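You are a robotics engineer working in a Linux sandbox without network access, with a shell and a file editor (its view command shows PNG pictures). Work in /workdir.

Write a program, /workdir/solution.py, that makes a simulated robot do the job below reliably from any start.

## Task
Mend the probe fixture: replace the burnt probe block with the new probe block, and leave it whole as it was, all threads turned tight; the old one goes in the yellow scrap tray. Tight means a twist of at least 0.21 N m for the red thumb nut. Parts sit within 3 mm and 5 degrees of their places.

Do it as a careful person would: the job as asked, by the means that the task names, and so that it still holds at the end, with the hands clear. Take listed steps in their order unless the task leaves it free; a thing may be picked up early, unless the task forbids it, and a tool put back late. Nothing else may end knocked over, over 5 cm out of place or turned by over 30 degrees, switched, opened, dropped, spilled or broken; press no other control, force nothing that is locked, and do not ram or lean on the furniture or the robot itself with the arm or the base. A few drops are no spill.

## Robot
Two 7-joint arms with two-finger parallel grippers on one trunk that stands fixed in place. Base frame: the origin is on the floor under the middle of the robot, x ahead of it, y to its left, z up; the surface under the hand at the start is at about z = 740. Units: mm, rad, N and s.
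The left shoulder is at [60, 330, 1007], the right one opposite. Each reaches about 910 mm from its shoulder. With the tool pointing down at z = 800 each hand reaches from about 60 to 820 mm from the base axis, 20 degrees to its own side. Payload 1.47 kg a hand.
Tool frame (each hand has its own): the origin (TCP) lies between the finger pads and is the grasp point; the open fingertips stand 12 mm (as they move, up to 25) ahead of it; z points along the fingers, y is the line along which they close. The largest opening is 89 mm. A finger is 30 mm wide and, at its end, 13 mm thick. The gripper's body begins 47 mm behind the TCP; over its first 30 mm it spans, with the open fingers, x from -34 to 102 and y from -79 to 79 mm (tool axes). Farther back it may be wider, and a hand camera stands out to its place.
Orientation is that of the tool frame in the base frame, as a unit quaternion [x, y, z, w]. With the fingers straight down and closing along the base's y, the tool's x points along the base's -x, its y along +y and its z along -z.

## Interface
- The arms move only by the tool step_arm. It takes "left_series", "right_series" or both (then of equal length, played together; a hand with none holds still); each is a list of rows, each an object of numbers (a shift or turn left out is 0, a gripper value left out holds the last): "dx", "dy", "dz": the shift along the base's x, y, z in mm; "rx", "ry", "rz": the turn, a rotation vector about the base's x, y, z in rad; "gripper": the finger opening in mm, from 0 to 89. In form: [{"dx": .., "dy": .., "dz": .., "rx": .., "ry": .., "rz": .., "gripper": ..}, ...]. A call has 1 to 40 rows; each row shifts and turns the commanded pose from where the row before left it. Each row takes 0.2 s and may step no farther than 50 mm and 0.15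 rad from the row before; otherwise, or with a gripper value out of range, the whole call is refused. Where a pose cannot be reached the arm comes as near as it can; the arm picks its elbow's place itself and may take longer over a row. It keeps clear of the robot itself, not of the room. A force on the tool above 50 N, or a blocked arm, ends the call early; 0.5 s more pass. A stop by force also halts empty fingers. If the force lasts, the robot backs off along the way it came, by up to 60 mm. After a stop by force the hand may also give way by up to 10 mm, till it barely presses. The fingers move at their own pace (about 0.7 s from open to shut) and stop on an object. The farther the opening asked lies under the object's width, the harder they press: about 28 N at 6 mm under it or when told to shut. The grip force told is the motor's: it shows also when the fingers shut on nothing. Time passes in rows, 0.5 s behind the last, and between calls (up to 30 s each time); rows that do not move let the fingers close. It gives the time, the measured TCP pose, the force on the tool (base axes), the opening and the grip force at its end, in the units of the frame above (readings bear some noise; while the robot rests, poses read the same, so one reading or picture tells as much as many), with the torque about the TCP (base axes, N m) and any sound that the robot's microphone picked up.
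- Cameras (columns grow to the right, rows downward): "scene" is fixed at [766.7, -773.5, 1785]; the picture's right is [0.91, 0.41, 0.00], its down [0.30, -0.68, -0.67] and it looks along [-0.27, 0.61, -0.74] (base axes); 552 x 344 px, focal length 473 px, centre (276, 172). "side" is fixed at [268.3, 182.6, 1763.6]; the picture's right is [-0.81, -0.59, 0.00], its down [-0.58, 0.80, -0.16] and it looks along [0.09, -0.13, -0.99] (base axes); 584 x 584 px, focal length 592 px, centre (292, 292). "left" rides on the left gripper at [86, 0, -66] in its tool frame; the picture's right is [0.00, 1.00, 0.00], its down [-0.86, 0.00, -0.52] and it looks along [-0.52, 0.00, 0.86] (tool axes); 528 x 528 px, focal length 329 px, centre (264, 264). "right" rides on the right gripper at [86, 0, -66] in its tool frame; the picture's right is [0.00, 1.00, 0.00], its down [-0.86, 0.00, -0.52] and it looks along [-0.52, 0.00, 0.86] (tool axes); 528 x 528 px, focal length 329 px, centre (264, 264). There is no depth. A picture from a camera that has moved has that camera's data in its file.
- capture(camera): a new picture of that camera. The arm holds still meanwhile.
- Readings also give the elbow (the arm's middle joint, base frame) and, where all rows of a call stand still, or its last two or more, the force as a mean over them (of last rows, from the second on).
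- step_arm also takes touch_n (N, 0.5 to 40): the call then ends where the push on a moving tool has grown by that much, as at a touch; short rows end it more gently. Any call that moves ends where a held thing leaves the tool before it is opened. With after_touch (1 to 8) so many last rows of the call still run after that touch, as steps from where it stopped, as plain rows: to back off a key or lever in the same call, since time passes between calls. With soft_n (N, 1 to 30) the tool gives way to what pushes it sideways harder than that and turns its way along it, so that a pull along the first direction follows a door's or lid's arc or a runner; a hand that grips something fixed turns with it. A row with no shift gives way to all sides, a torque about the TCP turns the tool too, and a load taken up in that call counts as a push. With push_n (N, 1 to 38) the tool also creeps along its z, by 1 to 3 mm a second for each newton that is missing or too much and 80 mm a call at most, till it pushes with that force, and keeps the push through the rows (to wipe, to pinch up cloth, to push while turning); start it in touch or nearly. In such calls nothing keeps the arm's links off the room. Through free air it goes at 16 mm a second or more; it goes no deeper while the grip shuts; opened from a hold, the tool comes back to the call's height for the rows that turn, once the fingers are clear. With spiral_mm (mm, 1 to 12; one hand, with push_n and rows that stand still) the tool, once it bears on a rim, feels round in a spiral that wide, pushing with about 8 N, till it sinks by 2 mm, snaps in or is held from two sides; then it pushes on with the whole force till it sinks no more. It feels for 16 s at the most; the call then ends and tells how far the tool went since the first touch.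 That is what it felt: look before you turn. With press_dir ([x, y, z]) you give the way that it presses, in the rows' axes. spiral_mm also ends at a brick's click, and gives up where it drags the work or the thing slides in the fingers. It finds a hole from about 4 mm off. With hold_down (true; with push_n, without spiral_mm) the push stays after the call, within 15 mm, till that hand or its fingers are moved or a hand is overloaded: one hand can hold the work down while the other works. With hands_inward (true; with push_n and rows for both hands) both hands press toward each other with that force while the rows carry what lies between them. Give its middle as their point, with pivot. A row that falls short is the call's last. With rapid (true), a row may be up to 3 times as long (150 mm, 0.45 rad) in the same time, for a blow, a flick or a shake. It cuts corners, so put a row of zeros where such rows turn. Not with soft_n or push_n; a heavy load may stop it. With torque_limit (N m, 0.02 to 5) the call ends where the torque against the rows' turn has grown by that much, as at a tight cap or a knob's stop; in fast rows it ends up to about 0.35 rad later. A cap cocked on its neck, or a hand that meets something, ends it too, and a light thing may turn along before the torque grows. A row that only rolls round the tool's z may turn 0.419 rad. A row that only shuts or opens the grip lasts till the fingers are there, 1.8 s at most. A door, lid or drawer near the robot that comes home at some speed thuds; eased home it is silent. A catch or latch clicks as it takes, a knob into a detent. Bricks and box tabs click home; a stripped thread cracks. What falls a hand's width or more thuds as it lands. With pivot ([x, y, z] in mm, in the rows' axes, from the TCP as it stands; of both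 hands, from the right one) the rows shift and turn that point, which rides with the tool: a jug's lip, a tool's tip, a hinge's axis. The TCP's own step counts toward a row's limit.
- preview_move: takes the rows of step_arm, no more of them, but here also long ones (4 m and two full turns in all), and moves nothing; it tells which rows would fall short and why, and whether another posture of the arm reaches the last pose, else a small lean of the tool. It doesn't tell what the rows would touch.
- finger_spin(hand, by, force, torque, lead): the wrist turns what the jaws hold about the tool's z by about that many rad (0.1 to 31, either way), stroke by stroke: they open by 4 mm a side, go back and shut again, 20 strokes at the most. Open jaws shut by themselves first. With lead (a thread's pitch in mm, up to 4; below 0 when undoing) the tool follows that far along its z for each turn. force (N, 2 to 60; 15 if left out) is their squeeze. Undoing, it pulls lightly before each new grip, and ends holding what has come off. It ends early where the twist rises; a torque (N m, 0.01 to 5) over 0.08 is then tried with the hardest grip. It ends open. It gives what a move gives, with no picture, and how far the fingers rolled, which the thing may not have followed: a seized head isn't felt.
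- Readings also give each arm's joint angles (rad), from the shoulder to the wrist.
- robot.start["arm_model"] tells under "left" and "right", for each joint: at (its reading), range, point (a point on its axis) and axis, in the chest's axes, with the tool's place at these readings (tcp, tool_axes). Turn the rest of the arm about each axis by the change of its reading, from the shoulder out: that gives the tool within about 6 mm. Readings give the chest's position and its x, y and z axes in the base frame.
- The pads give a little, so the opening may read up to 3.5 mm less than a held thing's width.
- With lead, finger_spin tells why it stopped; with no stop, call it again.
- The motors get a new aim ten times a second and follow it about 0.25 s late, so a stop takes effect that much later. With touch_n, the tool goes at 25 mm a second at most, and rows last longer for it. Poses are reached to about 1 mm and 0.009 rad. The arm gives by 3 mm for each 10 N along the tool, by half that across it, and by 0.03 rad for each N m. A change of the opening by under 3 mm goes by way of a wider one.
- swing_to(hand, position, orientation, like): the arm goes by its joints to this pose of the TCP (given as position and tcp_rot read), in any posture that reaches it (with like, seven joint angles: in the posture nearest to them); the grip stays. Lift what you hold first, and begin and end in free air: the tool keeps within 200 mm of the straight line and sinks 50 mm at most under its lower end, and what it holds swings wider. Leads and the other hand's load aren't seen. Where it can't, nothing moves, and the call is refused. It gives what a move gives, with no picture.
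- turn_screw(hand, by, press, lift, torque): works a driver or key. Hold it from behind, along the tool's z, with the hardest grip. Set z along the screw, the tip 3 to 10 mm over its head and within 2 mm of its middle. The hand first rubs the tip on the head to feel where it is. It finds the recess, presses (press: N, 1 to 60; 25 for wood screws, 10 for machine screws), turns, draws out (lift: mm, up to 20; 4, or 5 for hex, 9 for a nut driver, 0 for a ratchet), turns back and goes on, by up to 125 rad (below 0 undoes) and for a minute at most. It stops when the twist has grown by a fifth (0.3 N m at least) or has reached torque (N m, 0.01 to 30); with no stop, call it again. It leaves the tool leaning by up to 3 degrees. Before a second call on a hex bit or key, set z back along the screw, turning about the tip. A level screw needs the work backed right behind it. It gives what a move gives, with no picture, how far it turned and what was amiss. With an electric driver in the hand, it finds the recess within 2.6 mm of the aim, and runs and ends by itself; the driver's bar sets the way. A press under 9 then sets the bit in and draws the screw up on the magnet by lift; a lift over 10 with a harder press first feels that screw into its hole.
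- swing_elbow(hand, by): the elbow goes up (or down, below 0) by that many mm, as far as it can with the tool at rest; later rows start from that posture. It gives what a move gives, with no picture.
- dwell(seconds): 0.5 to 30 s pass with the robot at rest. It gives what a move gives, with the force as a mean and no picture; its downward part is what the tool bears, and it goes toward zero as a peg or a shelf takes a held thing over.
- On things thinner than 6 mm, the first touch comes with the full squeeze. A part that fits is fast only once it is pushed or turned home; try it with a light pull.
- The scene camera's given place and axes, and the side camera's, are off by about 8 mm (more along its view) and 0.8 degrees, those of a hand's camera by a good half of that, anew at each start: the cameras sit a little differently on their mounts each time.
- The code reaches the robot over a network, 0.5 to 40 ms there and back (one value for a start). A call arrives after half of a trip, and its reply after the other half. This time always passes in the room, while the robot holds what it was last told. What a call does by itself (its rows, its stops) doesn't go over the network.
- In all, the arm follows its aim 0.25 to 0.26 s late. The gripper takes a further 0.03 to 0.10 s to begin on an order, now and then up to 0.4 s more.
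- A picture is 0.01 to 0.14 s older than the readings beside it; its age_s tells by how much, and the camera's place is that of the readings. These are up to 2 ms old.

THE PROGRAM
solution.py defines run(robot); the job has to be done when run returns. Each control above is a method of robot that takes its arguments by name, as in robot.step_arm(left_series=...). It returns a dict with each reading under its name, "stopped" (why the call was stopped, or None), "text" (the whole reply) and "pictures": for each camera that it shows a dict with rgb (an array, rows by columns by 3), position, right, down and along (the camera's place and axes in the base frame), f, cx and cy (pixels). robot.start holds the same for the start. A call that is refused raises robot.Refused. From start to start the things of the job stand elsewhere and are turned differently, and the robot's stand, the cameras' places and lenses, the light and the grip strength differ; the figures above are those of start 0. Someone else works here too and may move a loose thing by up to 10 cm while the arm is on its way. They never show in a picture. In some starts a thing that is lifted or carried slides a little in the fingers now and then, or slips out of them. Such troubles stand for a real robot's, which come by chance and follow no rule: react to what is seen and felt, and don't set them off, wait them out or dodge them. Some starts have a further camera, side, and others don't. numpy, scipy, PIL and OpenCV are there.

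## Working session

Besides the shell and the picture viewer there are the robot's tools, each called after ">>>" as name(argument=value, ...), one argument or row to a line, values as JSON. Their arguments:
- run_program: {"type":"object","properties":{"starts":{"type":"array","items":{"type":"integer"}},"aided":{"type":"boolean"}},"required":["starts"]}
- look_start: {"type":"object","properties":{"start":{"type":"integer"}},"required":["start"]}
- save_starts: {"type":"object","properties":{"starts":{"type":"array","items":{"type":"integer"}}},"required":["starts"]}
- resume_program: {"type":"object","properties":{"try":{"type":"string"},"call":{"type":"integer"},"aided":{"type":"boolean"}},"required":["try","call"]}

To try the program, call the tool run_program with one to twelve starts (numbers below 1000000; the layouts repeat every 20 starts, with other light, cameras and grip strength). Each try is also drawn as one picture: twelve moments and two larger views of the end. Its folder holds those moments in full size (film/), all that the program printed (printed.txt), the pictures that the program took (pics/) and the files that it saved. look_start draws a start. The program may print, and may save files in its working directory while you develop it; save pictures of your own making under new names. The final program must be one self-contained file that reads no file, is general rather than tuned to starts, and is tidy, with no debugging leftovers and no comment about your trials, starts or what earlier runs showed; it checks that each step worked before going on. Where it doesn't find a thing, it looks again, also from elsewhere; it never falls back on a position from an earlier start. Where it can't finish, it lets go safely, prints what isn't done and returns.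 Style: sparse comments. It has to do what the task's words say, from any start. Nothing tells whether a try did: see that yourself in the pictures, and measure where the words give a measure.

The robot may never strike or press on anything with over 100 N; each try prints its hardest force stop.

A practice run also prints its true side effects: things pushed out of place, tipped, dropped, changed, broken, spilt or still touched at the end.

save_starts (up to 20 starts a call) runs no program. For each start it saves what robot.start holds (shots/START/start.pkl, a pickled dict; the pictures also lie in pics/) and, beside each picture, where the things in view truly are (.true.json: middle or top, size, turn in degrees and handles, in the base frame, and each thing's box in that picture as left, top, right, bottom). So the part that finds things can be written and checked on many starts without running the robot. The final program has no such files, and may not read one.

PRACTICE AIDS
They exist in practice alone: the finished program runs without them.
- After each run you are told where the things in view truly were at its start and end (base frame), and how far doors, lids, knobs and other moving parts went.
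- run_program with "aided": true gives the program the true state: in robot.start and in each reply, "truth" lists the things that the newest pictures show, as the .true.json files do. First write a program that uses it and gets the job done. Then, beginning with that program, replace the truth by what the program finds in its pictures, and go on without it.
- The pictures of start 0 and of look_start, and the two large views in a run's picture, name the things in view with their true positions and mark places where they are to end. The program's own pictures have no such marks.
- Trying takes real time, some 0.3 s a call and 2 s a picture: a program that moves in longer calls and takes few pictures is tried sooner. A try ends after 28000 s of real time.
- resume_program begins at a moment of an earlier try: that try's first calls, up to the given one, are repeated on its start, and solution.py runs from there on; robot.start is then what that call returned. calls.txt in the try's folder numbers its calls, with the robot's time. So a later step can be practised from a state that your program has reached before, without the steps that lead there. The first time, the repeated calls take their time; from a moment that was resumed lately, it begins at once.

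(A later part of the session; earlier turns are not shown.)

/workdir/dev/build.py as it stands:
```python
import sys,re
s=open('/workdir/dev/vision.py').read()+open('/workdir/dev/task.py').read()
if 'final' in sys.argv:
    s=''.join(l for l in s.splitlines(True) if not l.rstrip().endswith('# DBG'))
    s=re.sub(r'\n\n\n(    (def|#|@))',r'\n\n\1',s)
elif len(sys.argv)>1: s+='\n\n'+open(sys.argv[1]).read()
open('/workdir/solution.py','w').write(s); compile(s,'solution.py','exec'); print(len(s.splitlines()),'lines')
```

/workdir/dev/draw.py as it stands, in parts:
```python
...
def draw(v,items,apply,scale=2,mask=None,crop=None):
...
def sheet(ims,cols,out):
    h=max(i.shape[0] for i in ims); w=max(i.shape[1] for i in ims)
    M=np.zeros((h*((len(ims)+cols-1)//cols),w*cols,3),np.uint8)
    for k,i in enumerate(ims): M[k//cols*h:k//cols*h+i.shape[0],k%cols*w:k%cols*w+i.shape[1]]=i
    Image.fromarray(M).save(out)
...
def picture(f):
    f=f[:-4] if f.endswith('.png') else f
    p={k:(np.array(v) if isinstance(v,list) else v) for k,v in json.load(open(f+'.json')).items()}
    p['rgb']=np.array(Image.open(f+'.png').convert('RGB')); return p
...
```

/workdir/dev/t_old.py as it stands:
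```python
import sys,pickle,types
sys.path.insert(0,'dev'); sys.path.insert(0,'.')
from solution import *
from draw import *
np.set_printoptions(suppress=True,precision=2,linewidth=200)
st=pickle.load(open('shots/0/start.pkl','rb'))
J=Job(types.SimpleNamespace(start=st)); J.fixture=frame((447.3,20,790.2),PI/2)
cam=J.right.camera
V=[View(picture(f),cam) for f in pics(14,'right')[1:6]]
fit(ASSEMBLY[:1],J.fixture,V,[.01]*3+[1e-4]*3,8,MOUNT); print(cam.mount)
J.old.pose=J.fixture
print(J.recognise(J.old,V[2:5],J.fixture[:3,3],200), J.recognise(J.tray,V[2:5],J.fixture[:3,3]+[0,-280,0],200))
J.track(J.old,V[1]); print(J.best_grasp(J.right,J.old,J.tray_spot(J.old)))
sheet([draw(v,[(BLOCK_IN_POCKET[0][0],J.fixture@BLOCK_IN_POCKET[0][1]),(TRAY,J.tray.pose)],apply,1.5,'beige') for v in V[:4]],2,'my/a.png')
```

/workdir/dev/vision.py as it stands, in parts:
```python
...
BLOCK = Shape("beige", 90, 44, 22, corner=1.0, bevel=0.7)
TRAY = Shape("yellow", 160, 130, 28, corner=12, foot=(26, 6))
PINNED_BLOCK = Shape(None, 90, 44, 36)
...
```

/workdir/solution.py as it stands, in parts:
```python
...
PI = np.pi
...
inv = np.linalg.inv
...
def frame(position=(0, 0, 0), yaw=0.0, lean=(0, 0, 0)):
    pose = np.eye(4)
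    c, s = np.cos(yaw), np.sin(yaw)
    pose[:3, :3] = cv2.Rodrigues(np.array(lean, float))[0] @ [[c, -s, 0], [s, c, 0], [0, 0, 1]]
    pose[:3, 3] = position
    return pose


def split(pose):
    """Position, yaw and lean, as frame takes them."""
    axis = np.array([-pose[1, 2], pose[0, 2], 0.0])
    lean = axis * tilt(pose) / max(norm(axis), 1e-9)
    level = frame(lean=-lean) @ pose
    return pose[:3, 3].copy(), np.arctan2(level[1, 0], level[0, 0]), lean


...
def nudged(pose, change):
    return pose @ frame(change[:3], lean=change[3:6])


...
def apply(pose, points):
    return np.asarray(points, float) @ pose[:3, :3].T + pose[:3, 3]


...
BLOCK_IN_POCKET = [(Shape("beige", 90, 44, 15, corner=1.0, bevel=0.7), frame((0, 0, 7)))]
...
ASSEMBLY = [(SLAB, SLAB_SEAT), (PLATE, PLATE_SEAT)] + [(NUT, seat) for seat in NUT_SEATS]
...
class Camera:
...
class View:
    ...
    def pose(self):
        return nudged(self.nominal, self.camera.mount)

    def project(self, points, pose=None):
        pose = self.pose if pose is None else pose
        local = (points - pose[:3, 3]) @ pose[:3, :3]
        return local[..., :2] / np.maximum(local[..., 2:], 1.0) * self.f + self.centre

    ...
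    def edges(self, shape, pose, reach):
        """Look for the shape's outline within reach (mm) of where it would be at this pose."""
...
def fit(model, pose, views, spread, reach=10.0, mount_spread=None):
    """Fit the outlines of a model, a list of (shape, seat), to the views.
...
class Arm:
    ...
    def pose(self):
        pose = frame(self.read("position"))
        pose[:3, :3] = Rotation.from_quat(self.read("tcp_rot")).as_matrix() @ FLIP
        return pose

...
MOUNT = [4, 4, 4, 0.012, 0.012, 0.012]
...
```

View /workdir/my/a.png

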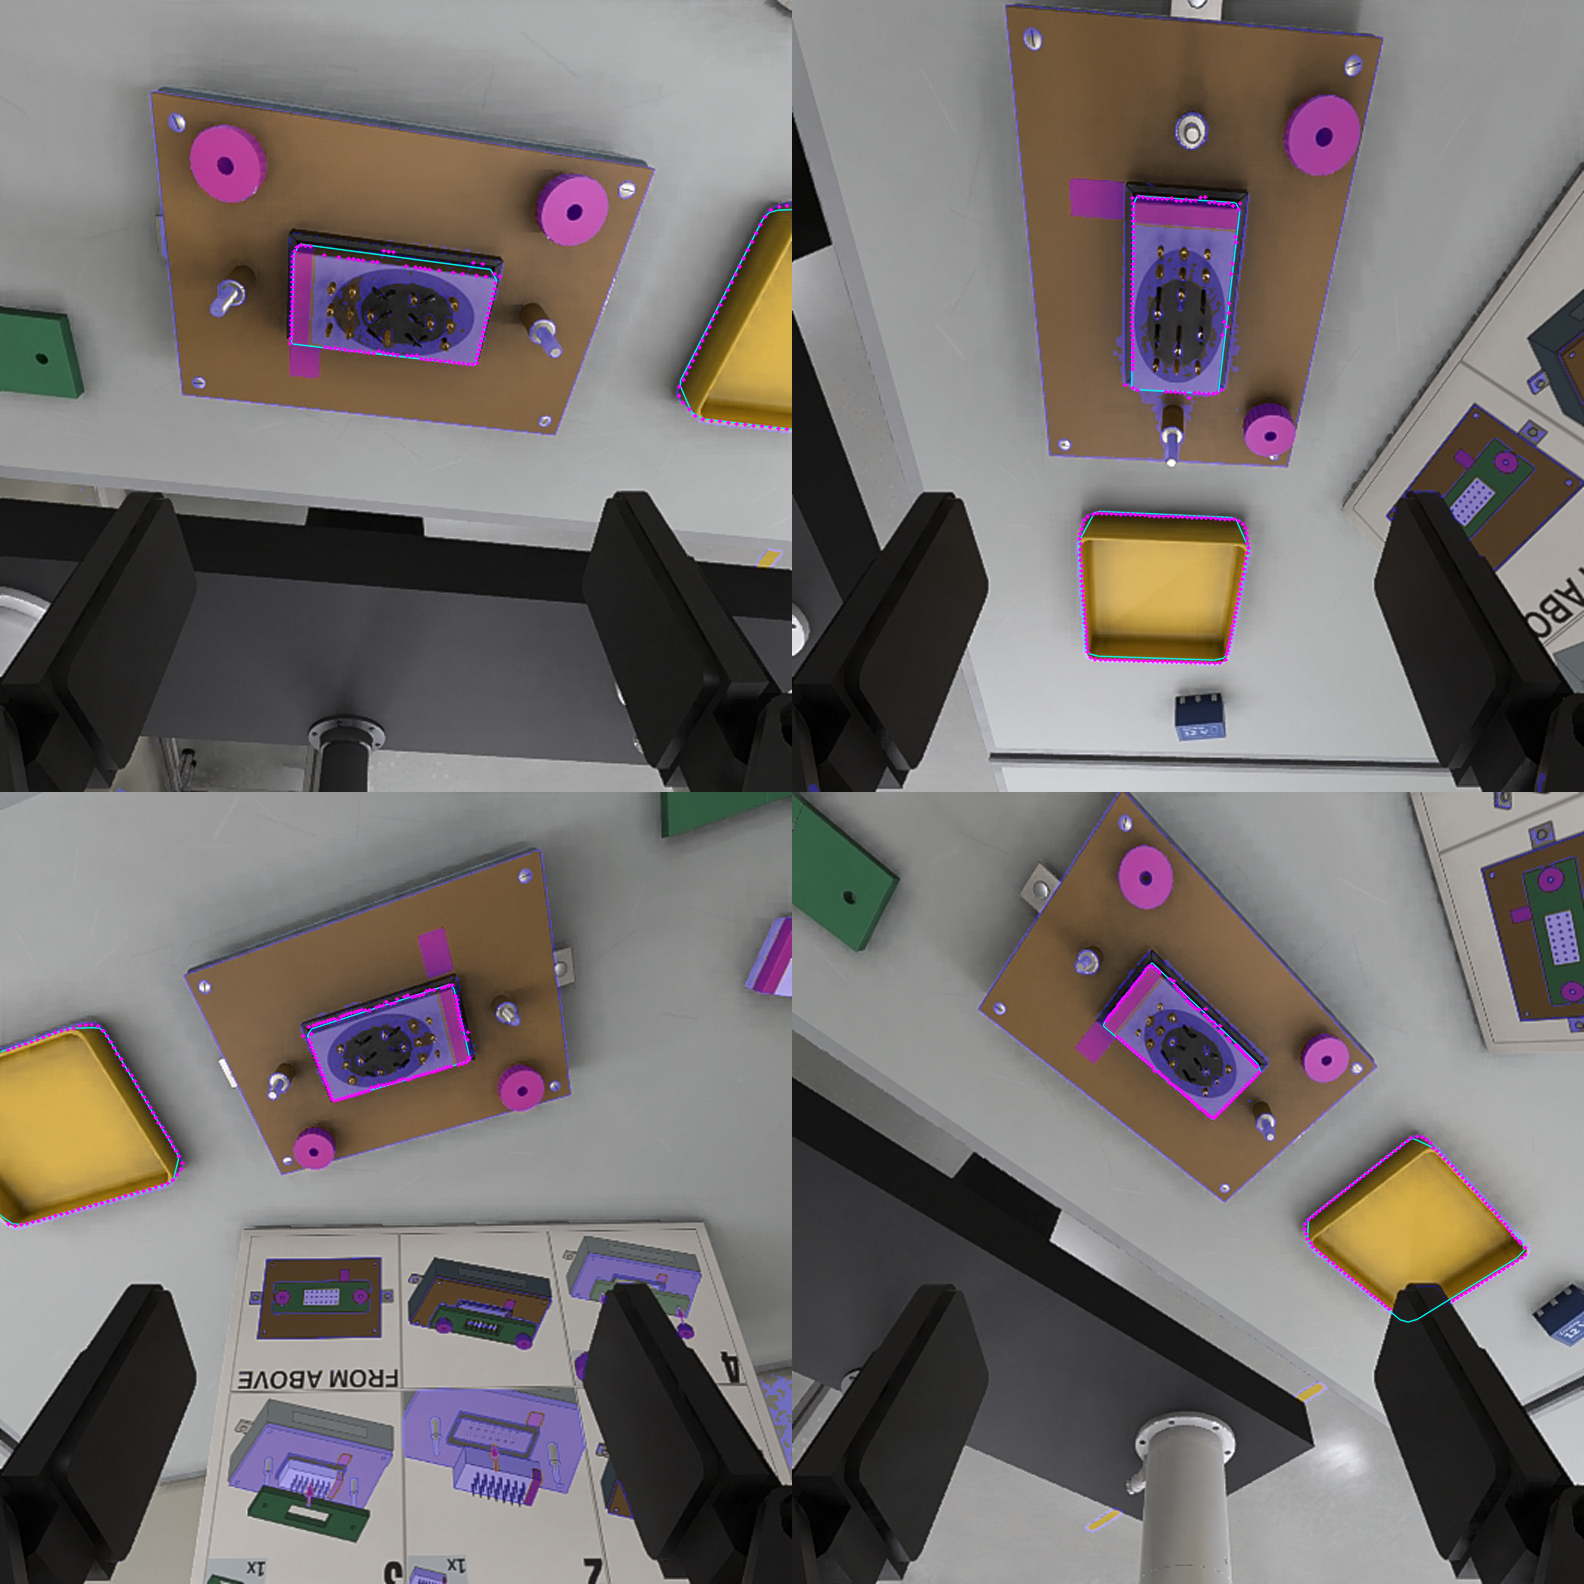

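```bash
cd /workdir && sed -i 's/TRAY = Shape("yellow", 160, 130, 28, corner=12, foot=(26, 6))/TRAY = Shape("yellow", 160, 130, 28, corner=10, bevel=1.0)/' dev/vision.py && python3 dev/build.py && python3 dev/t_old.py | grep "found\|tray" | head -3
```

```text
940 lines
0 found burnt block [447.5 19.8 790.0 y89.7 t0.0]
0   candidate scrap tray [450.3 -264.0 740.0 y90.0 t0.0] [447.4 -264.7 737.1 y89.9 t0.1] 0.88 True
0   candidate scrap tray [429.3 -243.0 740.0 y0.0 t0.0] [431.9 -248.5 739.3 y-0.2 t0.1] 0.55 True
```

>>> run_program(
  starts=[20,21],
)

```text
start 20: the program ran to its end; ended at 416 s after 235 calls; force stops 0; side effects: none; picture: runs/015_start20/film.png
truly, at the start (base frame, mm): new probe block middle [496.0, 316.0, 758.0], turned 66.0 degrees; guard plate middle [447.0, 20.0, 817.0], turned -90.0 degrees; red thumb nut middle [447.0, 92.0, 832.0], turned -90.0 degrees; red thumb nut middle [447.0, -52.0, 832.0], turned -90.0 degrees; burnt probe block middle [447.0, 20.0, 808.0], turned -90.0 degrees; scrap tray top [447.0, -260.0, 744.0], turned -90.0 degrees; yellow scrap tray middle [447.0, -260.0, 754.0], turned -90.0 degrees
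truly, at the end (base frame, mm): new probe block middle [496.0, 316.0, 758.0], turned 66.0 degrees; guard plate middle [366.0, 339.0, 745.0], turned -90.0 degrees; red thumb nut middle [499.0, 93.0, 799.0], turned -71.0 degrees; red thumb nut middle [499.0, -52.0, 799.0], turned -65.0 degrees; burnt probe block middle [447.0, 20.0, 808.0], turned -90.0 degrees; scrap tray top [447.0, -260.0, 744.0], turned -90.0 degrees; blue power relay middle [497.0, -460.0, 755.0], turned -78.0 degrees; yellow scrap tray middle [447.0, -260.0, 754.0], turned -90.0 degrees
446.2 21.0 798.6 y90.0 t0.0] [446.2 20.9 792.9 y89.9 t4.9] 0.63 True
380   candidate burnt block [425.2 42.0 798.6 y10.0 t0.0] [426.9 45.9 789.9 y-2.9 t11.5] 0.26 True
380   candidate burnt block [467.2 -35.0 790.6 y160.0 t0.0] [466.7 -35.7 796.0 y-9.0 t7.5] 0.19 True
380   candidate burnt block [467.2 0.0 798.6 y10.0 t0.0] [470.7 1.2 794.3 y-0.5 t12.8] 0.29 True
380   candidate burnt block [495.2 287.0 775.3 y50.0 t0.0] [494.8 316.7 743.3 y-112.5 t3.3] 0.83 True
380   candidate burnt block [446.8 20.8 790.5 y90.1 t0.0] [447.5 20.7 790.9 y90.1 t0.1] 0.67 True
380 found burnt block [447.5 20.7 790.9 y90.1 t0.1]
380   grasp burnt block [0.0 0.0 35.5 y180.0 t0.0] 0.45 -0.84
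388   track burnt block [445.2 20.2 791.0 y89.9 t0.1] 0.40
395   candidate burnt block [448.5 21.7 798.6 y90.0 t0.0] [449.6 21.1 791.9 y90.0 t7.8] 0.61 True
395   candidate burnt block [420.5 49.7 790.6 y0.0 t0.0] [426.7 45.8 788.8 y-3.0 t9.5] 0.25 True
395   candidate burnt block [448.5 -6.3 798.6 y90.0 t0.0] [447.6 -10.9 791.4 y90.3 t1.5] 0.33 True
395   candidate burnt block [462.5 -34.3 790.6 y150.0 t0.0] [465.1 -43.6 792.5 y-33.3 t8.3] 0.14 True
395   candidate burnt block [462.5 70.7 798.6 y20.0 t0.0] [463.9 79.5 802.4 y9.7 t26.6] 0.19 True
395   candidate burnt block [446.8 20.8 790.5 y90.1 t0.0] [447.4 21.0 790.9 y90.1 t0.1] 0.69 True
395 found burnt block [447.4 21.0 790.9 y90.1 t0.1]
395 TROUBLE the burnt block was not where it had been
395   grasp burnt block [0.0 0.0 35.5 y180.0 t0.0] 0.45 -0.84
402   track burnt block [445.4 19.9 791.0 y90.3 t0.1] 0.44
410   candidate burnt block [448.4 22.0 798.6 y90.0 t0.0] [445.9 21.0 793.1 y90.0 t5.4] 0.65 True
410   candidate burnt block [420.4 50.0 790.6 y0.0 t0.0] [426.8 45.7 789.8 y-3.1 t10.4] 0.26 True
410   candidate burnt block [462.4 -34.0 790.6 y150.0 t0.0] [465.5 -42.5 792.6 y-30.4 t5.1] 0.16 True
410   candidate burnt block [427.4 -6.0 798.6 y10.0 t0.0] [424.6 -0.8 798.1 y-3.8 t21.3] 0.27 True
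410   candidate burnt block [420.4 22.0 790.6 y90.0 t0.0] [414.2 18.8 793.4 y82.9 t23.7] 0.23 True
410   candidate burnt block [446.8 20.8 790.5 y90.1 t0.0] [447.5 20.9 791.1 y90.1 t0.1] 0.69 True
410 found burnt block [447.5 20.9 791.1 y90.1 t0.1]
410 TROUBLE the burnt block was not where it had been
Could not put the burnt block in the scrap tray: the burnt block could not be put in its place.
Not done: put the burnt block in the scrap tray; fit the new block; refit the guard plate; screw the first nut tight; screw the second nut tight.

start 21: the program ran to its end; ended at 461 s after 277 calls; force stops 0; side effects: none; picture: runs/015_start21/film.png
truly, at the start (base frame, mm): new probe block middle [644.0, 246.0, 758.0], turned -133.0 degrees; guard plate middle [547.0, 20.0, 817.0], turned -90.0 degrees; red thumb nut middle [547.0, 92.0, 832.0], turned -90.0 degrees; red thumb nut middle [547.0, -52.0, 832.0], turned -90.0 degrees; burnt probe block middle [547.0, 20.0, 808.0], turned -90.0 degrees; scrap tray top [547.0, -260.0, 744.0], turned -90.0 degrees; yellow scrap tray middle [547.0, -260.0, 754.0], turned -90.0 degrees
truly, at the end (base frame, mm): new probe block middle [644.0, 246.0, 758.0], turned -133.0 degrees; guard plate middle [510.0, 359.0, 745.0], turned -90.0 degrees; red thumb nut middle [600.0, 92.0, 799.0], turned -45.0 degrees; red thumb nut middle [598.0, -54.0, 799.0], turned -178.0 degrees; burnt probe block middle [547.0, 20.0, 808.0], turned -90.0 degrees; scrap tray top [547.0, -260.0, 744.0], turned -90.0 degrees; blue power relay middle [597.0, -460.0, 755.0], turned -78.0 degrees; yellow scrap tray middle [547.0, -260.0, 754.0], turned -90.0 degrees
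  candidate burnt block [518.0 44.8 790.4 y10.0 t0.0] [522.4 40.2 799.0 y-2.2 t13.2] 0.29 True
418   candidate burnt block [630.0 212.8 780.2 y50.0 t0.0] [638.9 240.6 750.5 y48.1 t5.6] 0.77 True
418   candidate burnt block [574.0 -11.2 790.4 y0.0 t0.0] [571.9 -0.4 802.4 y0.6 t11.7] 0.27 True
418   candidate burnt block [518.0 16.8 790.4 y90.0 t0.0] [514.9 17.6 796.3 y83.4 t23.4] 0.20 True
418   candidate burnt block [546.7 18.7 790.3 y89.9 t0.0] [549.4 20.8 796.9 y90.3 t11.6] 0.59 True
418 found burnt block [549.4 20.8 796.9 y90.3 t11.6]
418   grasp burnt block [0.0 0.0 35.5 y180.0 t0.0] 0.47 -0.95
426   track burnt block [547.9 17.2 796.1 y90.2 t11.6] 0.41
432   candidate burnt block [550.4 21.8 798.3 y90.0 t0.0] [550.2 20.6 795.8 y90.0 t13.8] 0.58 True
432   candidate burnt block [515.4 42.8 790.4 y0.0 t0.0] [523.3 40.4 797.6 y-1.6 t8.8] 0.32 True
432   candidate burnt block [634.4 217.8 780.2 y50.0 t0.0] [641.9 240.7 749.1 y47.1 t3.2] 0.84 True
432   candidate burnt block [571.4 0.8 798.3 y0.0 t0.0] [572.6 -1.4 803.0 y-0.9 t16.9] 0.23 True
432   candidate burnt block [522.4 14.8 798.3 y110.0 t0.0] [532.2 22.6 802.8 y110.2 t46.4] 0.13 True
432   candidate burnt block [546.7 18.7 790.3 y89.9 t0.0] [550.1 20.5 795.5 y90.0 t13.1] 0.58 True
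432 found burnt block [550.2 20.6 795.8 y90.0 t13.8]
432 TROUBLE the burnt block was not where it had been
432   grasp burnt block [0.0 0.0 35.5 y180.0 t0.0] 0.47 -0.94
440   track burnt block [548.7 17.2 795.0 y90.2 t13.8] 0.52
445   track burnt block [548.1 16.5 794.9 y90.5 t13.7] 0.33
446 TROUBLE the fingers did not get round the burnt block
455   candidate burnt block [549.7 18.2 798.3 y90.0 t0.0] [550.5 20.2 796.1 y89.9 t13.3] 0.65 True
455   candidate burnt block [514.7 18.2 790.4 y100.0 t0.0] [506.8 18.8 801.0 y91.7 t14.3] 0.19 True
455   candidate burnt block [521.7 46.2 798.3 y10.0 t0.0] [522.9 39.4 797.7 y-1.9 t15.5] 0.31 True
455   candidate burnt block [563.7 -37.8 790.4 y160.0 t0.0] [563.4 -36.5 800.4 y-11.9 t15.0] 0.18 True
455   candidate burnt block [633.7 214.2 780.2 y50.0 t0.0] [642.5 242.8 745.4 y47.5 t4.0] 0.87 True
455   candidate burnt block [546.7 18.7 790.3 y89.9 t0.0] [545.9 19.6 793.8 y91.6 t5.2] 0.47 True
455 found burnt block [550.5 20.2 796.1 y89.9 t13.3]
Could not put the burnt block in the scrap tray: the burnt block could not be put in its place.
Not done: put the burnt block in the scrap tray; fit the new block; refit the guard plate; screw the first nut tight; screw the second nut tight.
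```

```bash
cd /workdir && for s in 20 21; do grep -v "candidate\|pull" runs/015_start$s/printed.txt | cut -c1-200 | head -48; done; cat > dev/t_old.py <<'E'
import sys,pickle,types
sys.path.insert(0,'dev'); sys.path.insert(0,'.')
from solution import *
from draw import *
np.set_printoptions(suppress=True,precision=2,linewidth=200)
ims=[]
for s,x in ((20,447),(21,547)):
    fs=sorted(glob.glob('runs/015_start%d/pics/*right.png'%s)); cam=Camera(picture(fs[0])); F=frame((x,20,790.2),PI/2)
    V=[View(picture(f),cam) for f in fs[1:8]]
    fit(ASSEMBLY[:1],F,V,[.01]*3+[1e-4]*3,8,MOUNT); print(cam.mount,cam.balance,[v.level for v in V])
    v=V[2]; ims+=[cv2.resize(picture(fs[3])['rgb'][120:400,150:380],None,fx=2.5,fy=2.5),draw(v,[(BLOCK_IN_POCKET[0][0],F@BLOCK_IN_POCKET[0][1])],apply,2.5,'beige',(150,120,380,400))]
sheet(ims,2,'my/a.png')
E
python3 dev/t_old.py
```

```text
0 == find the fixture elbows 1280.30 1291.90
4 coarse [443.9 17.4 790.5 y90.0 t0.0] 0.57
16 calibrated [446.8 20.6 796.4 y90.1 t0.0] 0.91 [-1.   4.5  1.3  0.1  0.4 -0. ]
30 touched -5.88 [446.8 20.8 790.5 y90.1 t0.0] 0.91 [-1.   1.5  6.5  0.2  0.4 -0. ]
30 == find the new block elbows 1286.60 1264.20
39 found new block [495.5 317.1 739.3 y-113.8 t0.0]
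39 == take off the first nut elbows 1303.50 1264.20
123   holds thumb nut [-0.2 0.0 -30.0 y0.0 t0.0] 27.50 16.90
123   in hand [-0.4 -0.3 -30.1 y-0.0 t0.1] 0.65
123   slid? [0.1 -0.3 -30.4 y-0.0 t1.5] 0.66
123   slid? [0.0 -0.3 -30.4 y-0.0 t1.2] 0.66
123   slid? [1.0 -0.3 -30.9 y0.0 t3.4] 0.63
128   in hand [-0.1 -0.6 -29.9 y-0.0 t0.1] 0.90
132   gap -0.18 [0.6 0.3] [-0.3, 0.6, 0.0]
132   gap -0.18 [0.6 0.3] [-0.3, 0.6, 0.0]
134   track thumb nut [499.1 93.2 790.9 y89.8 t0.2] 1.00
134 == take off the second nut elbows 1282.90 1264.20
214   holds thumb nut [-0.0 0.0 -30.0 y0.0 t0.0] 27.70 16.10
214   in hand [-0.6 -0.5 -30.7 y0.0 t0.1] 0.62
214   slid? [-0.5 -0.5 -30.7 y-0.0 t2.0] 0.69
214   slid? [-0.5 -0.6 -30.8 y-0.0 t1.5] 0.69
214   slid? [0.7 -0.5 -31.4 y0.0 t4.5] 0.70
218   in hand [-0.5 -1.0 -30.7 y-0.0 t0.1] 0.90
222   gap 0.15 [0.4 0.4] [-0.6, 0.8, -0.1]
222   gap 0.15 [0.4 0.4] [-0.6, 0.8, -0.1]
225   track thumb nut [499.5 -50.8 790.7 y89.9 t0.2] 1.00
225 == take off the guard plate elbows 1247.20 1263.40
225 spot [366.4 340.7 740.4 y90.1 t0.0] 469.14
225   grasp guard plate [0.0 0.0 24.0 y0.0 t0.0] 0.50 -0.89
229   track guard plate [447.0 20.6 812.7 y90.1 t0.1] 0.99
233   track guard plate [446.9 20.7 812.5 y90.1 t0.1] 0.99
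234   holds guard plate [0.8 0.0 -24.0 y0.0 t0.1] 56.10 16.40
243   in hand [0.7 0.0 -24.1 y-0.1 t0.1] 1.00
248   gap -0.26 [-0.1 -1.9] [0.1, 0.3, 0.6]
248   gap -0.26 [-0.1 -1.9] [0.1, 0.3, 0.6]
250   track guard plate [366.5 339.1 740.6 y90.0 t0.1] 1.00
250 == put the burnt block in the scrap tray elbows 1304.80 1262.20
258 right camera 0.87 [-2.8  3.1 -4.1 -0.8  1.4  0.8]
258 found scrap tray [449.1 -262.2 740.4 y91.1 t0.5]
258   grasp burnt block [0.0 0.0 35.5 y180.0 t0.0] 0.45 -0.84
261   track burnt block [445.4 20.1 790.8 y90.3 t0.1] 0.53
265   track burnt block [444.9 19.7 791.2 y90.0 t0.2] 0.33
266 TROUBLE the fingers did not get round the burnt block
276 found burnt block [447.4 20.8 791.0 y90.1 t0.1]
276   grasp burnt block [0.0 0.0 35.5 y180.0 t0.0] 0.45 -0.84
283   track burnt block [445.4 20.2 791.1 y90.1 t0.1] 0.46
288   track burnt block [444.9 19.7 790.9 y89.9 t0.0] 0.38
289 TROUBLE the fingers did not get round the burnt block
0 == find the fixture elbows 1284.70 1303.80
4 coarse [556.9 16.5 786.0 y89.7 t0.0] 0.59
16 calibrated [547.3 18.5 788.2 y89.2 t0.0] 0.76 [ 0.3 -1.2 -5.6  0.4  0.5  2.3]
29 touched 2.04 [546.7 18.7 790.3 y89.9 t0.0] 0.80 [ 0.6  1.5 -7.4  0.6  0.4  1. ]
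29 == find the new block elbows 1235.80 1260.30
37 found new block [642.7 245.6 742.1 y47.2 t4.3]
37 == take off the first nut elbows 1241.40 1260.30
120   holds thumb nut [0.0 0.0 -30.0 y0.0 t0.0] 27.20 27.00
120   in hand [0.0 0.0 -30.0 y0.0 t0.0] 0.00
120   slid? [3.0 -0.2 -29.1 y0.0 t2.3] 0.66
120   slid? [1.9 -0.2 -28.4 y-0.0 t0.1] 0.68
120   slid? [4.0 -0.2 -29.7 y0.0 t4.3] 0.62
125   in hand [3.5 0.2 -28.4 y-0.0 t2.3] 0.73
125   slid? [2.5 0.2 -27.6 y-0.0 t1.1] 0.73
125   slid? [2.6 0.2 -27.7 y-0.0 t1.1] 0.73
125   slid? [3.8 0.2 -28.5 y0.0 t3.1] 0.75
130   gap -0.96 [0.1 1. ] [1.3, 0.3, 0.7]
130   gap -0.96 [0.1 1. ] [1.3, 0.3, 0.7]
133   track thumb nut [600.4 91.1 789.8 y89.9 t0.3] 0.98
133 == take off the second nut elbows 1208.70 1260.30
220   holds thumb nut [0.1 0.0 -30.0 y0.0 t0.0] 28.00 27.30
220   in hand [0.6 -0.1 -29.5 y-0.0 t0.0] 0.76
224   in hand [0.5 0.3 -29.6 y0.0 t0.0] 0.84
228   gap 0.16 [-1.1 -0.7] [-0.5, 0.7, 0.5]
228   gap 0.16 [-1.1 -0.7] [-0.5, 0.7, 0.5]
231   track thumb nut [597.3 -54.5 789.3 y89.6 t0.2] 1.00
231 == take off the guard plate elbows 1165.40 1261.60
231 spot [507.3 358.7 740.3 y89.9 t0.0] 377.16
231   grasp guard plate [0.0 0.0 24.0 y0.0 t0.0] 0.53 -1.00
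235   track guard plate [546.2 18.2 812.2 y90.0 t0.1] 0.99
240   track guard plate [546.7 19.0 812.5 y90.1 t0.1] 0.97
242   holds guard plate [0.7 0.0 -24.9 y0.0 t0.3] 56.00 27.40
251   in hand [1.1 0.2 -24.7 y-0.0 t0.4] 1.00
255   gap -0.04 [ 2.5 -0.5] [0.0, 0.0, -0.2]
255   gap -0.04 [ 2.5 -0.5] [0.0, 0.0, -0.2]
258   track guard plate [509.7 358.1 740.7 y90.0 t0.2] 1.00
258 == put the burnt block in the scrap tray elbows 1284.70 1261.60
265 right camera 0.87 [ 1.4 -1.3 -4.2  0.8  0.9 -0.1]
294 found scrap tray [550.6 -260.1 735.9 y89.9 t0.2]
294   grasp burnt block [0.0 0.0 35.5 y180.0 t0.0] 0.48 -0.95
298   track burnt block [547.4 16.8 790.0 y89.7 t0.1] 0.57
303   track burnt block [547.4 16.7 790.1 y89.3 t0.3] 0.44
304 TROUBLE the fingers did not get round the burnt block
319 found burnt block [544.9 20.6 795.1 y89.6 t9.8]
319   grasp burnt block [0.0 0.0 35.5 y180.0 t0.0] 0.47 -0.94
325   track burnt block [545.0 15.4 795.0 y90.2 t9.8] 0.41
345 found burnt block [544.4 20.5 795.4 y89.8 t9.3]
345 TROUBLE the burnt block was not where it had been
[-0.4   2.74 -3.63 -0.01  0.01  0.01] [1.   0.98 1.02] [np.float32(0.60139334), np.float32(0.6372689), np.float32(0.6173394), np.float32(0.5969267), np.float32(0.5698302), np.float32(0.6129185), np.float32(0.54908717)]
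[ 3.75  0.14 -5.35  0.02  0.   -0.  ] [1.02 0.99 0.99] [np.float32(0.5079755), np.float32(0.5152461), np.float32(0.5539403), np.float32(0.51802814), np.float32(0.5145966), np.float32(0.513828), np.float32(0.4848107)]
```

View /workdir/my/a.png

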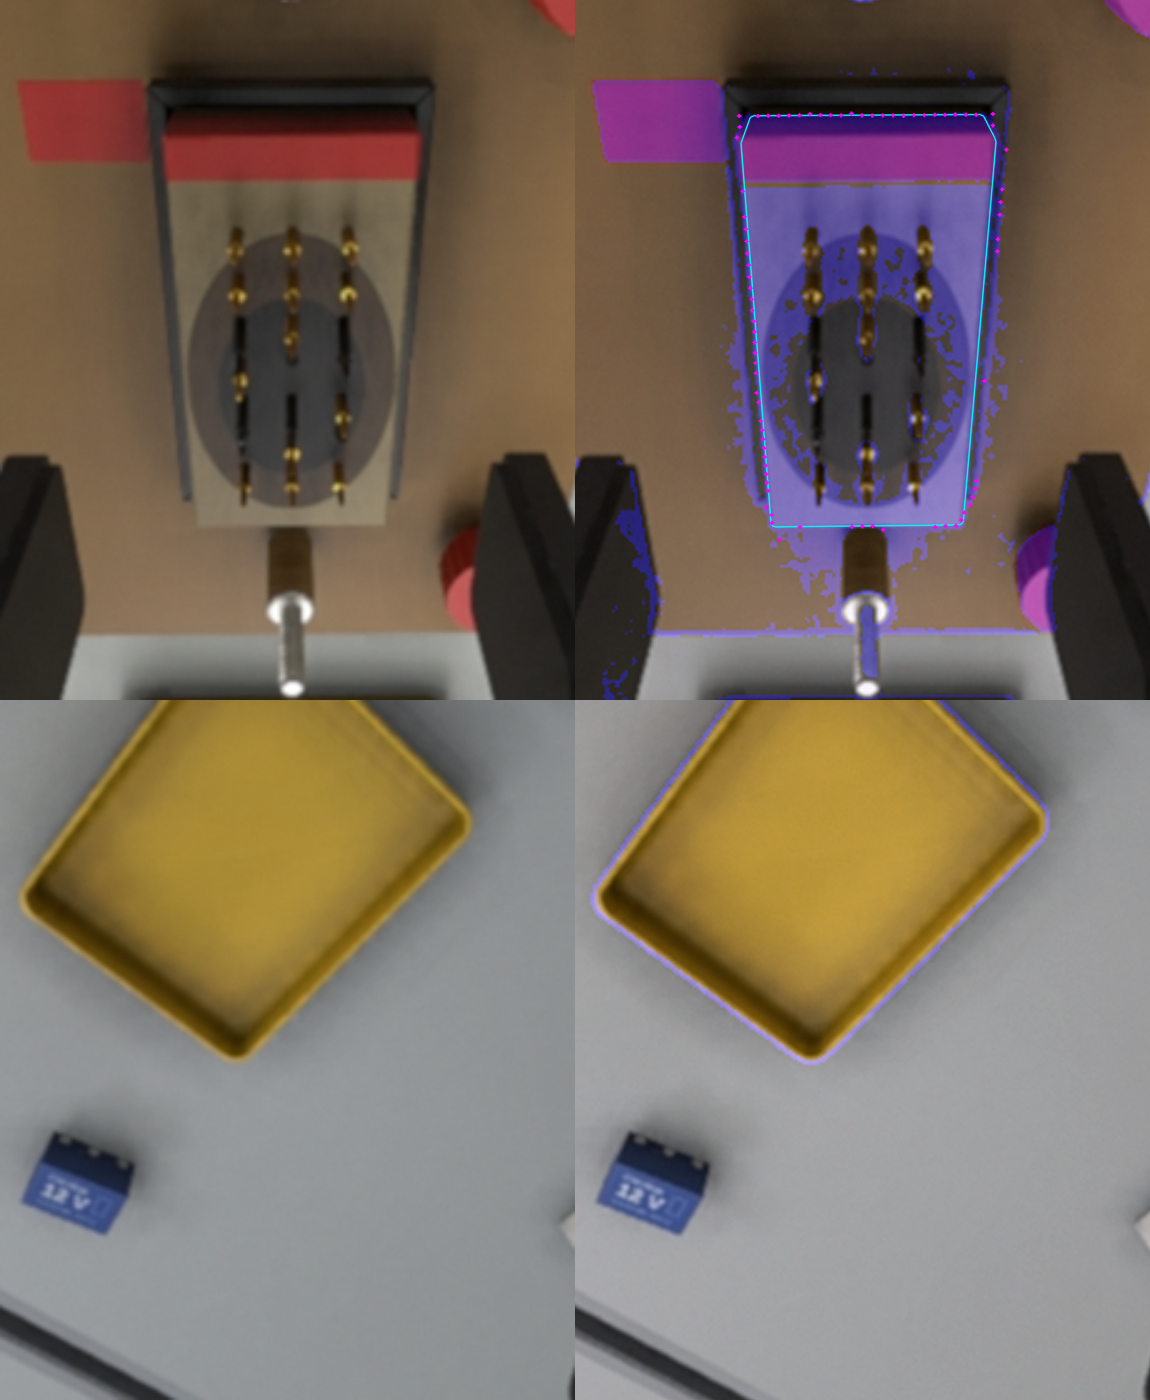

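```bash
cd /workdir && cat > dev/t_lens.py <<'E'
import sys,pickle,types
sys.path.insert(0,'dev'); sys.path.insert(0,'.')
from solution import *
from draw import *
from scipy.optimize import least_squares
np.set_printoptions(suppress=True,precision=2,linewidth=200)
ims=[]
for run,F in (('015_start20',(447,20)),('015_start21',(547,20))):
    fs=sorted(glob.glob('runs/%s/pics/*left.png'%run)); cam=Camera(picture(fs[0])); F=frame((*F,790),PI/2)
    P=[picture(f) for f in fs[:10]]; V=[View(p,cam) for p in P]
    print(run,[p['age_s'] for p in P])
    for r in (15,6): q,s=fit(ASSEMBLY,F,V[:7],[5,5,.01,1e-4,1e-4,.05],r,MOUNT)
    print(split(q),s,cam.mount*[1,1,1,100,100,100])
    E=[]
    for v in V:
        p1,s=fit(ASSEMBLY,q,[v],[5,5,5,.03,.03,.03],4); d=inv(q)@p1
        print('  view',v.nominal[:3,3],'%.2f'%s,d[:3,3],Rotation.from_matrix(d[:3,:3]).as_rotvec()*100)
        E.append([(seat,v.edges(sh,p1@seat,2)) for sh,seat in ASSEMBLY])
    def res(x,free,split_=False):
        out=[]
        for k,(v,e) in enumerate(zip(V[:7],E)):
            eye=nudged(v.nominal,cam.mount+x[:6]*[1,1,1,.01,.01,.01]); pose=nudged(q,np.r_[x[6:8],0,0,0,x[8]*.01])
            if free>1: pose=nudged(pose,np.r_[x[11+3*k:14+3*k],0,0,0])
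            o=[]
            for seat,(p,f,n,w,_) in e:
                u=(v.project(apply(pose@seat,p),eye)-v.centre)/v.f
                if free%2: u=u*(1+x[9]/100+x[10]/100*(u**2).sum(1,keepdims=True))
                o.append(((u*v.f+v.centre-f)*n).sum(1))
            out.append(np.concatenate(o))
        return out if split_ else np.r_[np.concatenate(out),x*.1]
    for free in (0,1,2,3):
        r=least_squares(res,np.zeros(32),args=(free,),loss='cauchy',f_scale=.5); print(free,r.x[:11],'%.1f'%r.cost,[round(float(np.median(abs(o))),2) for o in res(r.x,free,True)])
        if free>1: print(r.x[11:].reshape(-1,3).T)
    if '21' in run: ims+=[draw(v,[(sh,q@seat) for sh,seat in ASSEMBLY],apply,1.5) for v in (V[1],V[3],V[5],V[6])]
sheet(ims,2,'my/a.png')
E
python3 dev/t_lens.py
```

```text
015_start20 [0.019, 0.045, 0.03, 0.032, 0.017, 0.044, 0.024, 0.021, 0.035, 0.027]
(array([446.83,  20.79, 790.  ]), np.float64(1.5724090582418524), array([-0., -0.,  0.])) 0.9150265542018119 [-1.05  1.24  7.02  0.17  0.42 -0.02]
  view [ 262.6  177.4 1177.6] 0.92 [-1.19 -1.   -1.86] [ 0.39  0.14 -0.12]
  view [ 346.2   49.  1007.5] 0.92 [-0.16 -0.07 -0.29] [ 0.11 -0.17  0.1 ]
  view [ 492.7 -109.  1007.5] 0.95 [-0.19  0.01 -0.21] [-0.51  0.13 -0.07]
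  view [ 524.7   67.4 1006.7] 0.92 [-0.33  0.09 -0.21] [-0.19  0.12  0.  ]
  view [ 512.5  134.7 1007.7] 0.91 [-0.22  0.05 -0.09] [-0.48  0.47  0.2 ]
  view [445.8 108.6 946.3] 0.95 [-0.03 -0.09 -0.07] [-0.2   0.26 -0.01]
  view [445.9 -65.  946.8] 0.95 [ 0.11 -0.06  0.18] [-0.07 -0.04 -0.03]
  view [ 413.   151.6 1113.2] 0.97 [-1.38 -0.71 -3.04] [-0.67 -0.14 -0.01]
  view [ 559.6  188.2 1112.2] 0.96 [-1.45  0.28 -1.53] [-0.25  0.84  0.41]
  view [ 454.5  296.  1111.6] 0.93 [-0.25 -0.27 -0.3 ] [-0.44  0.26  0.05]
0 [ 0.   -0.    0.    0.   -0.   -0.   -0.   -0.    0.01  0.    0.  ] 148.2 [0.16, 0.18, 0.26, 0.23, 0.28, 0.24, 0.25]
1 [-0.04 -0.12  0.35 -0.06  0.03  0.02 -0.01  0.    0.   -0.1  -0.34] 144.6 [0.17, 0.17, 0.23, 0.23, 0.26, 0.25, 0.24]
2 [-0.53  0.02 -0.39  0.04  0.36 -0.68 -0.21 -0.28  0.76 -0.    0.  ] 116.4 [0.14, 0.14, 0.2, 0.14, 0.28, 0.2, 0.17]
[[-0.34  0.12 -0.53 -0.08 -0.01  0.55  0.08]
 [-1.65  0.06  0.8  -0.29  0.18  0.2   0.28]
 [-1.55  0.04 -0.09  0.13  0.19  0.29  0.52]]
3 [-0.6   0.09  1.2   0.13  0.4  -0.71 -0.23 -0.17  0.81 -0.79 -0.28] 108.2 [0.15, 0.14, 0.17, 0.13, 0.23, 0.21, 0.16]
[[-0.24  0.08 -0.7  -0.09  0.09  0.2   0.44]
 [-0.6   0.12  0.67 -0.6   0.    0.09  0.15]
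 [-0.07  0.17  0.13  0.29  0.31 -0.05  0.16]]
015_start21 [0.118, 0.107, 0.105, 0.103, 0.101, 0.131, 0.121, 0.105, 0.105, 0.128]
(array([546.69,  18.72, 790.  ]), np.float64(1.5689482023863695), array([ 0., -0.,  0.])) 0.7988946883635247 [ 0.57  1.38 -7.15  0.6   0.38  0.99]
  view [ 271.9  157.  1161.3] 0.90 [0.73 0.28 0.16] [ 0.66 -0.83  0.86]
  view [ 459.4   36.6 1001.3] 0.90 [-0.29 -2.13  1.56] [-0.12  0.11  0.21]
  view [ 619.8 -103.2 1002.3] 0.95 [ 0.2  -0.29  0.08] [-0.44  0.02 -0.14]
  view [ 633.    75.1 1001.5] 0.94 [-0.58  0.33 -1.13] [ 0.11 -0.14  0.13]
  view [ 612.1  141.3 1002.3] 0.90 [-0.08  0.03 -0.34] [-0.3   0.15  0.01]
  view [547.5 102.4 950. ] 0.94 [0.01 0.08 0.26] [-0.17  0.02 -0.17]
  view [546.5 -71.1 947.4] 0.94 [-0.09  0.07  0.19] [-0.05  0.    0.1 ]
  view [ 516.6  145.1 1108.7] 0.99 [-0.37  0.3  -1.92] [-0.14  0.08  0.19]
  view [ 662.4  188.3 1112.6] 0.98 [ 0.14 -0.81 -1.62] [-0.26  0.72  0.7 ]
  view [ 551.4  290.2 1113.4] 0.94 [-0.83 -0.09 -0.37] [-0.09  0.07 -0.02]
0 [-0.01 -0.04  0.02 -0.02  0.01  0.03  0.01 -0.01 -0.02  0.    0.  ] 298.9 [0.14, 2.74, 0.22, 0.45, 0.18, 0.23, 0.2]
1 [-0.08 -0.15  1.06 -0.02  0.05  0.04 -0.01 -0.01 -0.   -0.57 -0.11] 287.0 [0.1, 2.67, 0.17, 0.48, 0.23, 0.26, 0.17]
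2 [ 1.61 -0.05 -0.12 -0.   -0.73  1.41 -0.13  0.21 -1.55  0.    0.  ] 101.5 [0.1, 0.16, 0.16, 0.16, 0.18, 0.22, 0.15]
[[-2.14  0.08  1.18 -0.87  1.19  0.27 -0.06]
 [ 1.55 -1.27 -0.52  0.79  0.1  -0.53  0.15]
 [-0.96  1.59  0.17 -1.01 -0.41  0.37  0.27]]
3 [ 1.51 -0.08  0.93  0.02 -0.68  1.35 -0.14  0.25 -1.47 -0.5  -0.13] 98.8 [0.1, 0.16, 0.14, 0.15, 0.16, 0.22, 0.14]
[[-1.98  0.05  1.04 -0.85  1.24  0.13  0.06]
 [ 2.18 -1.28 -0.59  0.61  0.02 -0.54  0.11]
 [ 0.08  1.59  0.27 -0.97 -0.32  0.19  0.09]]
```

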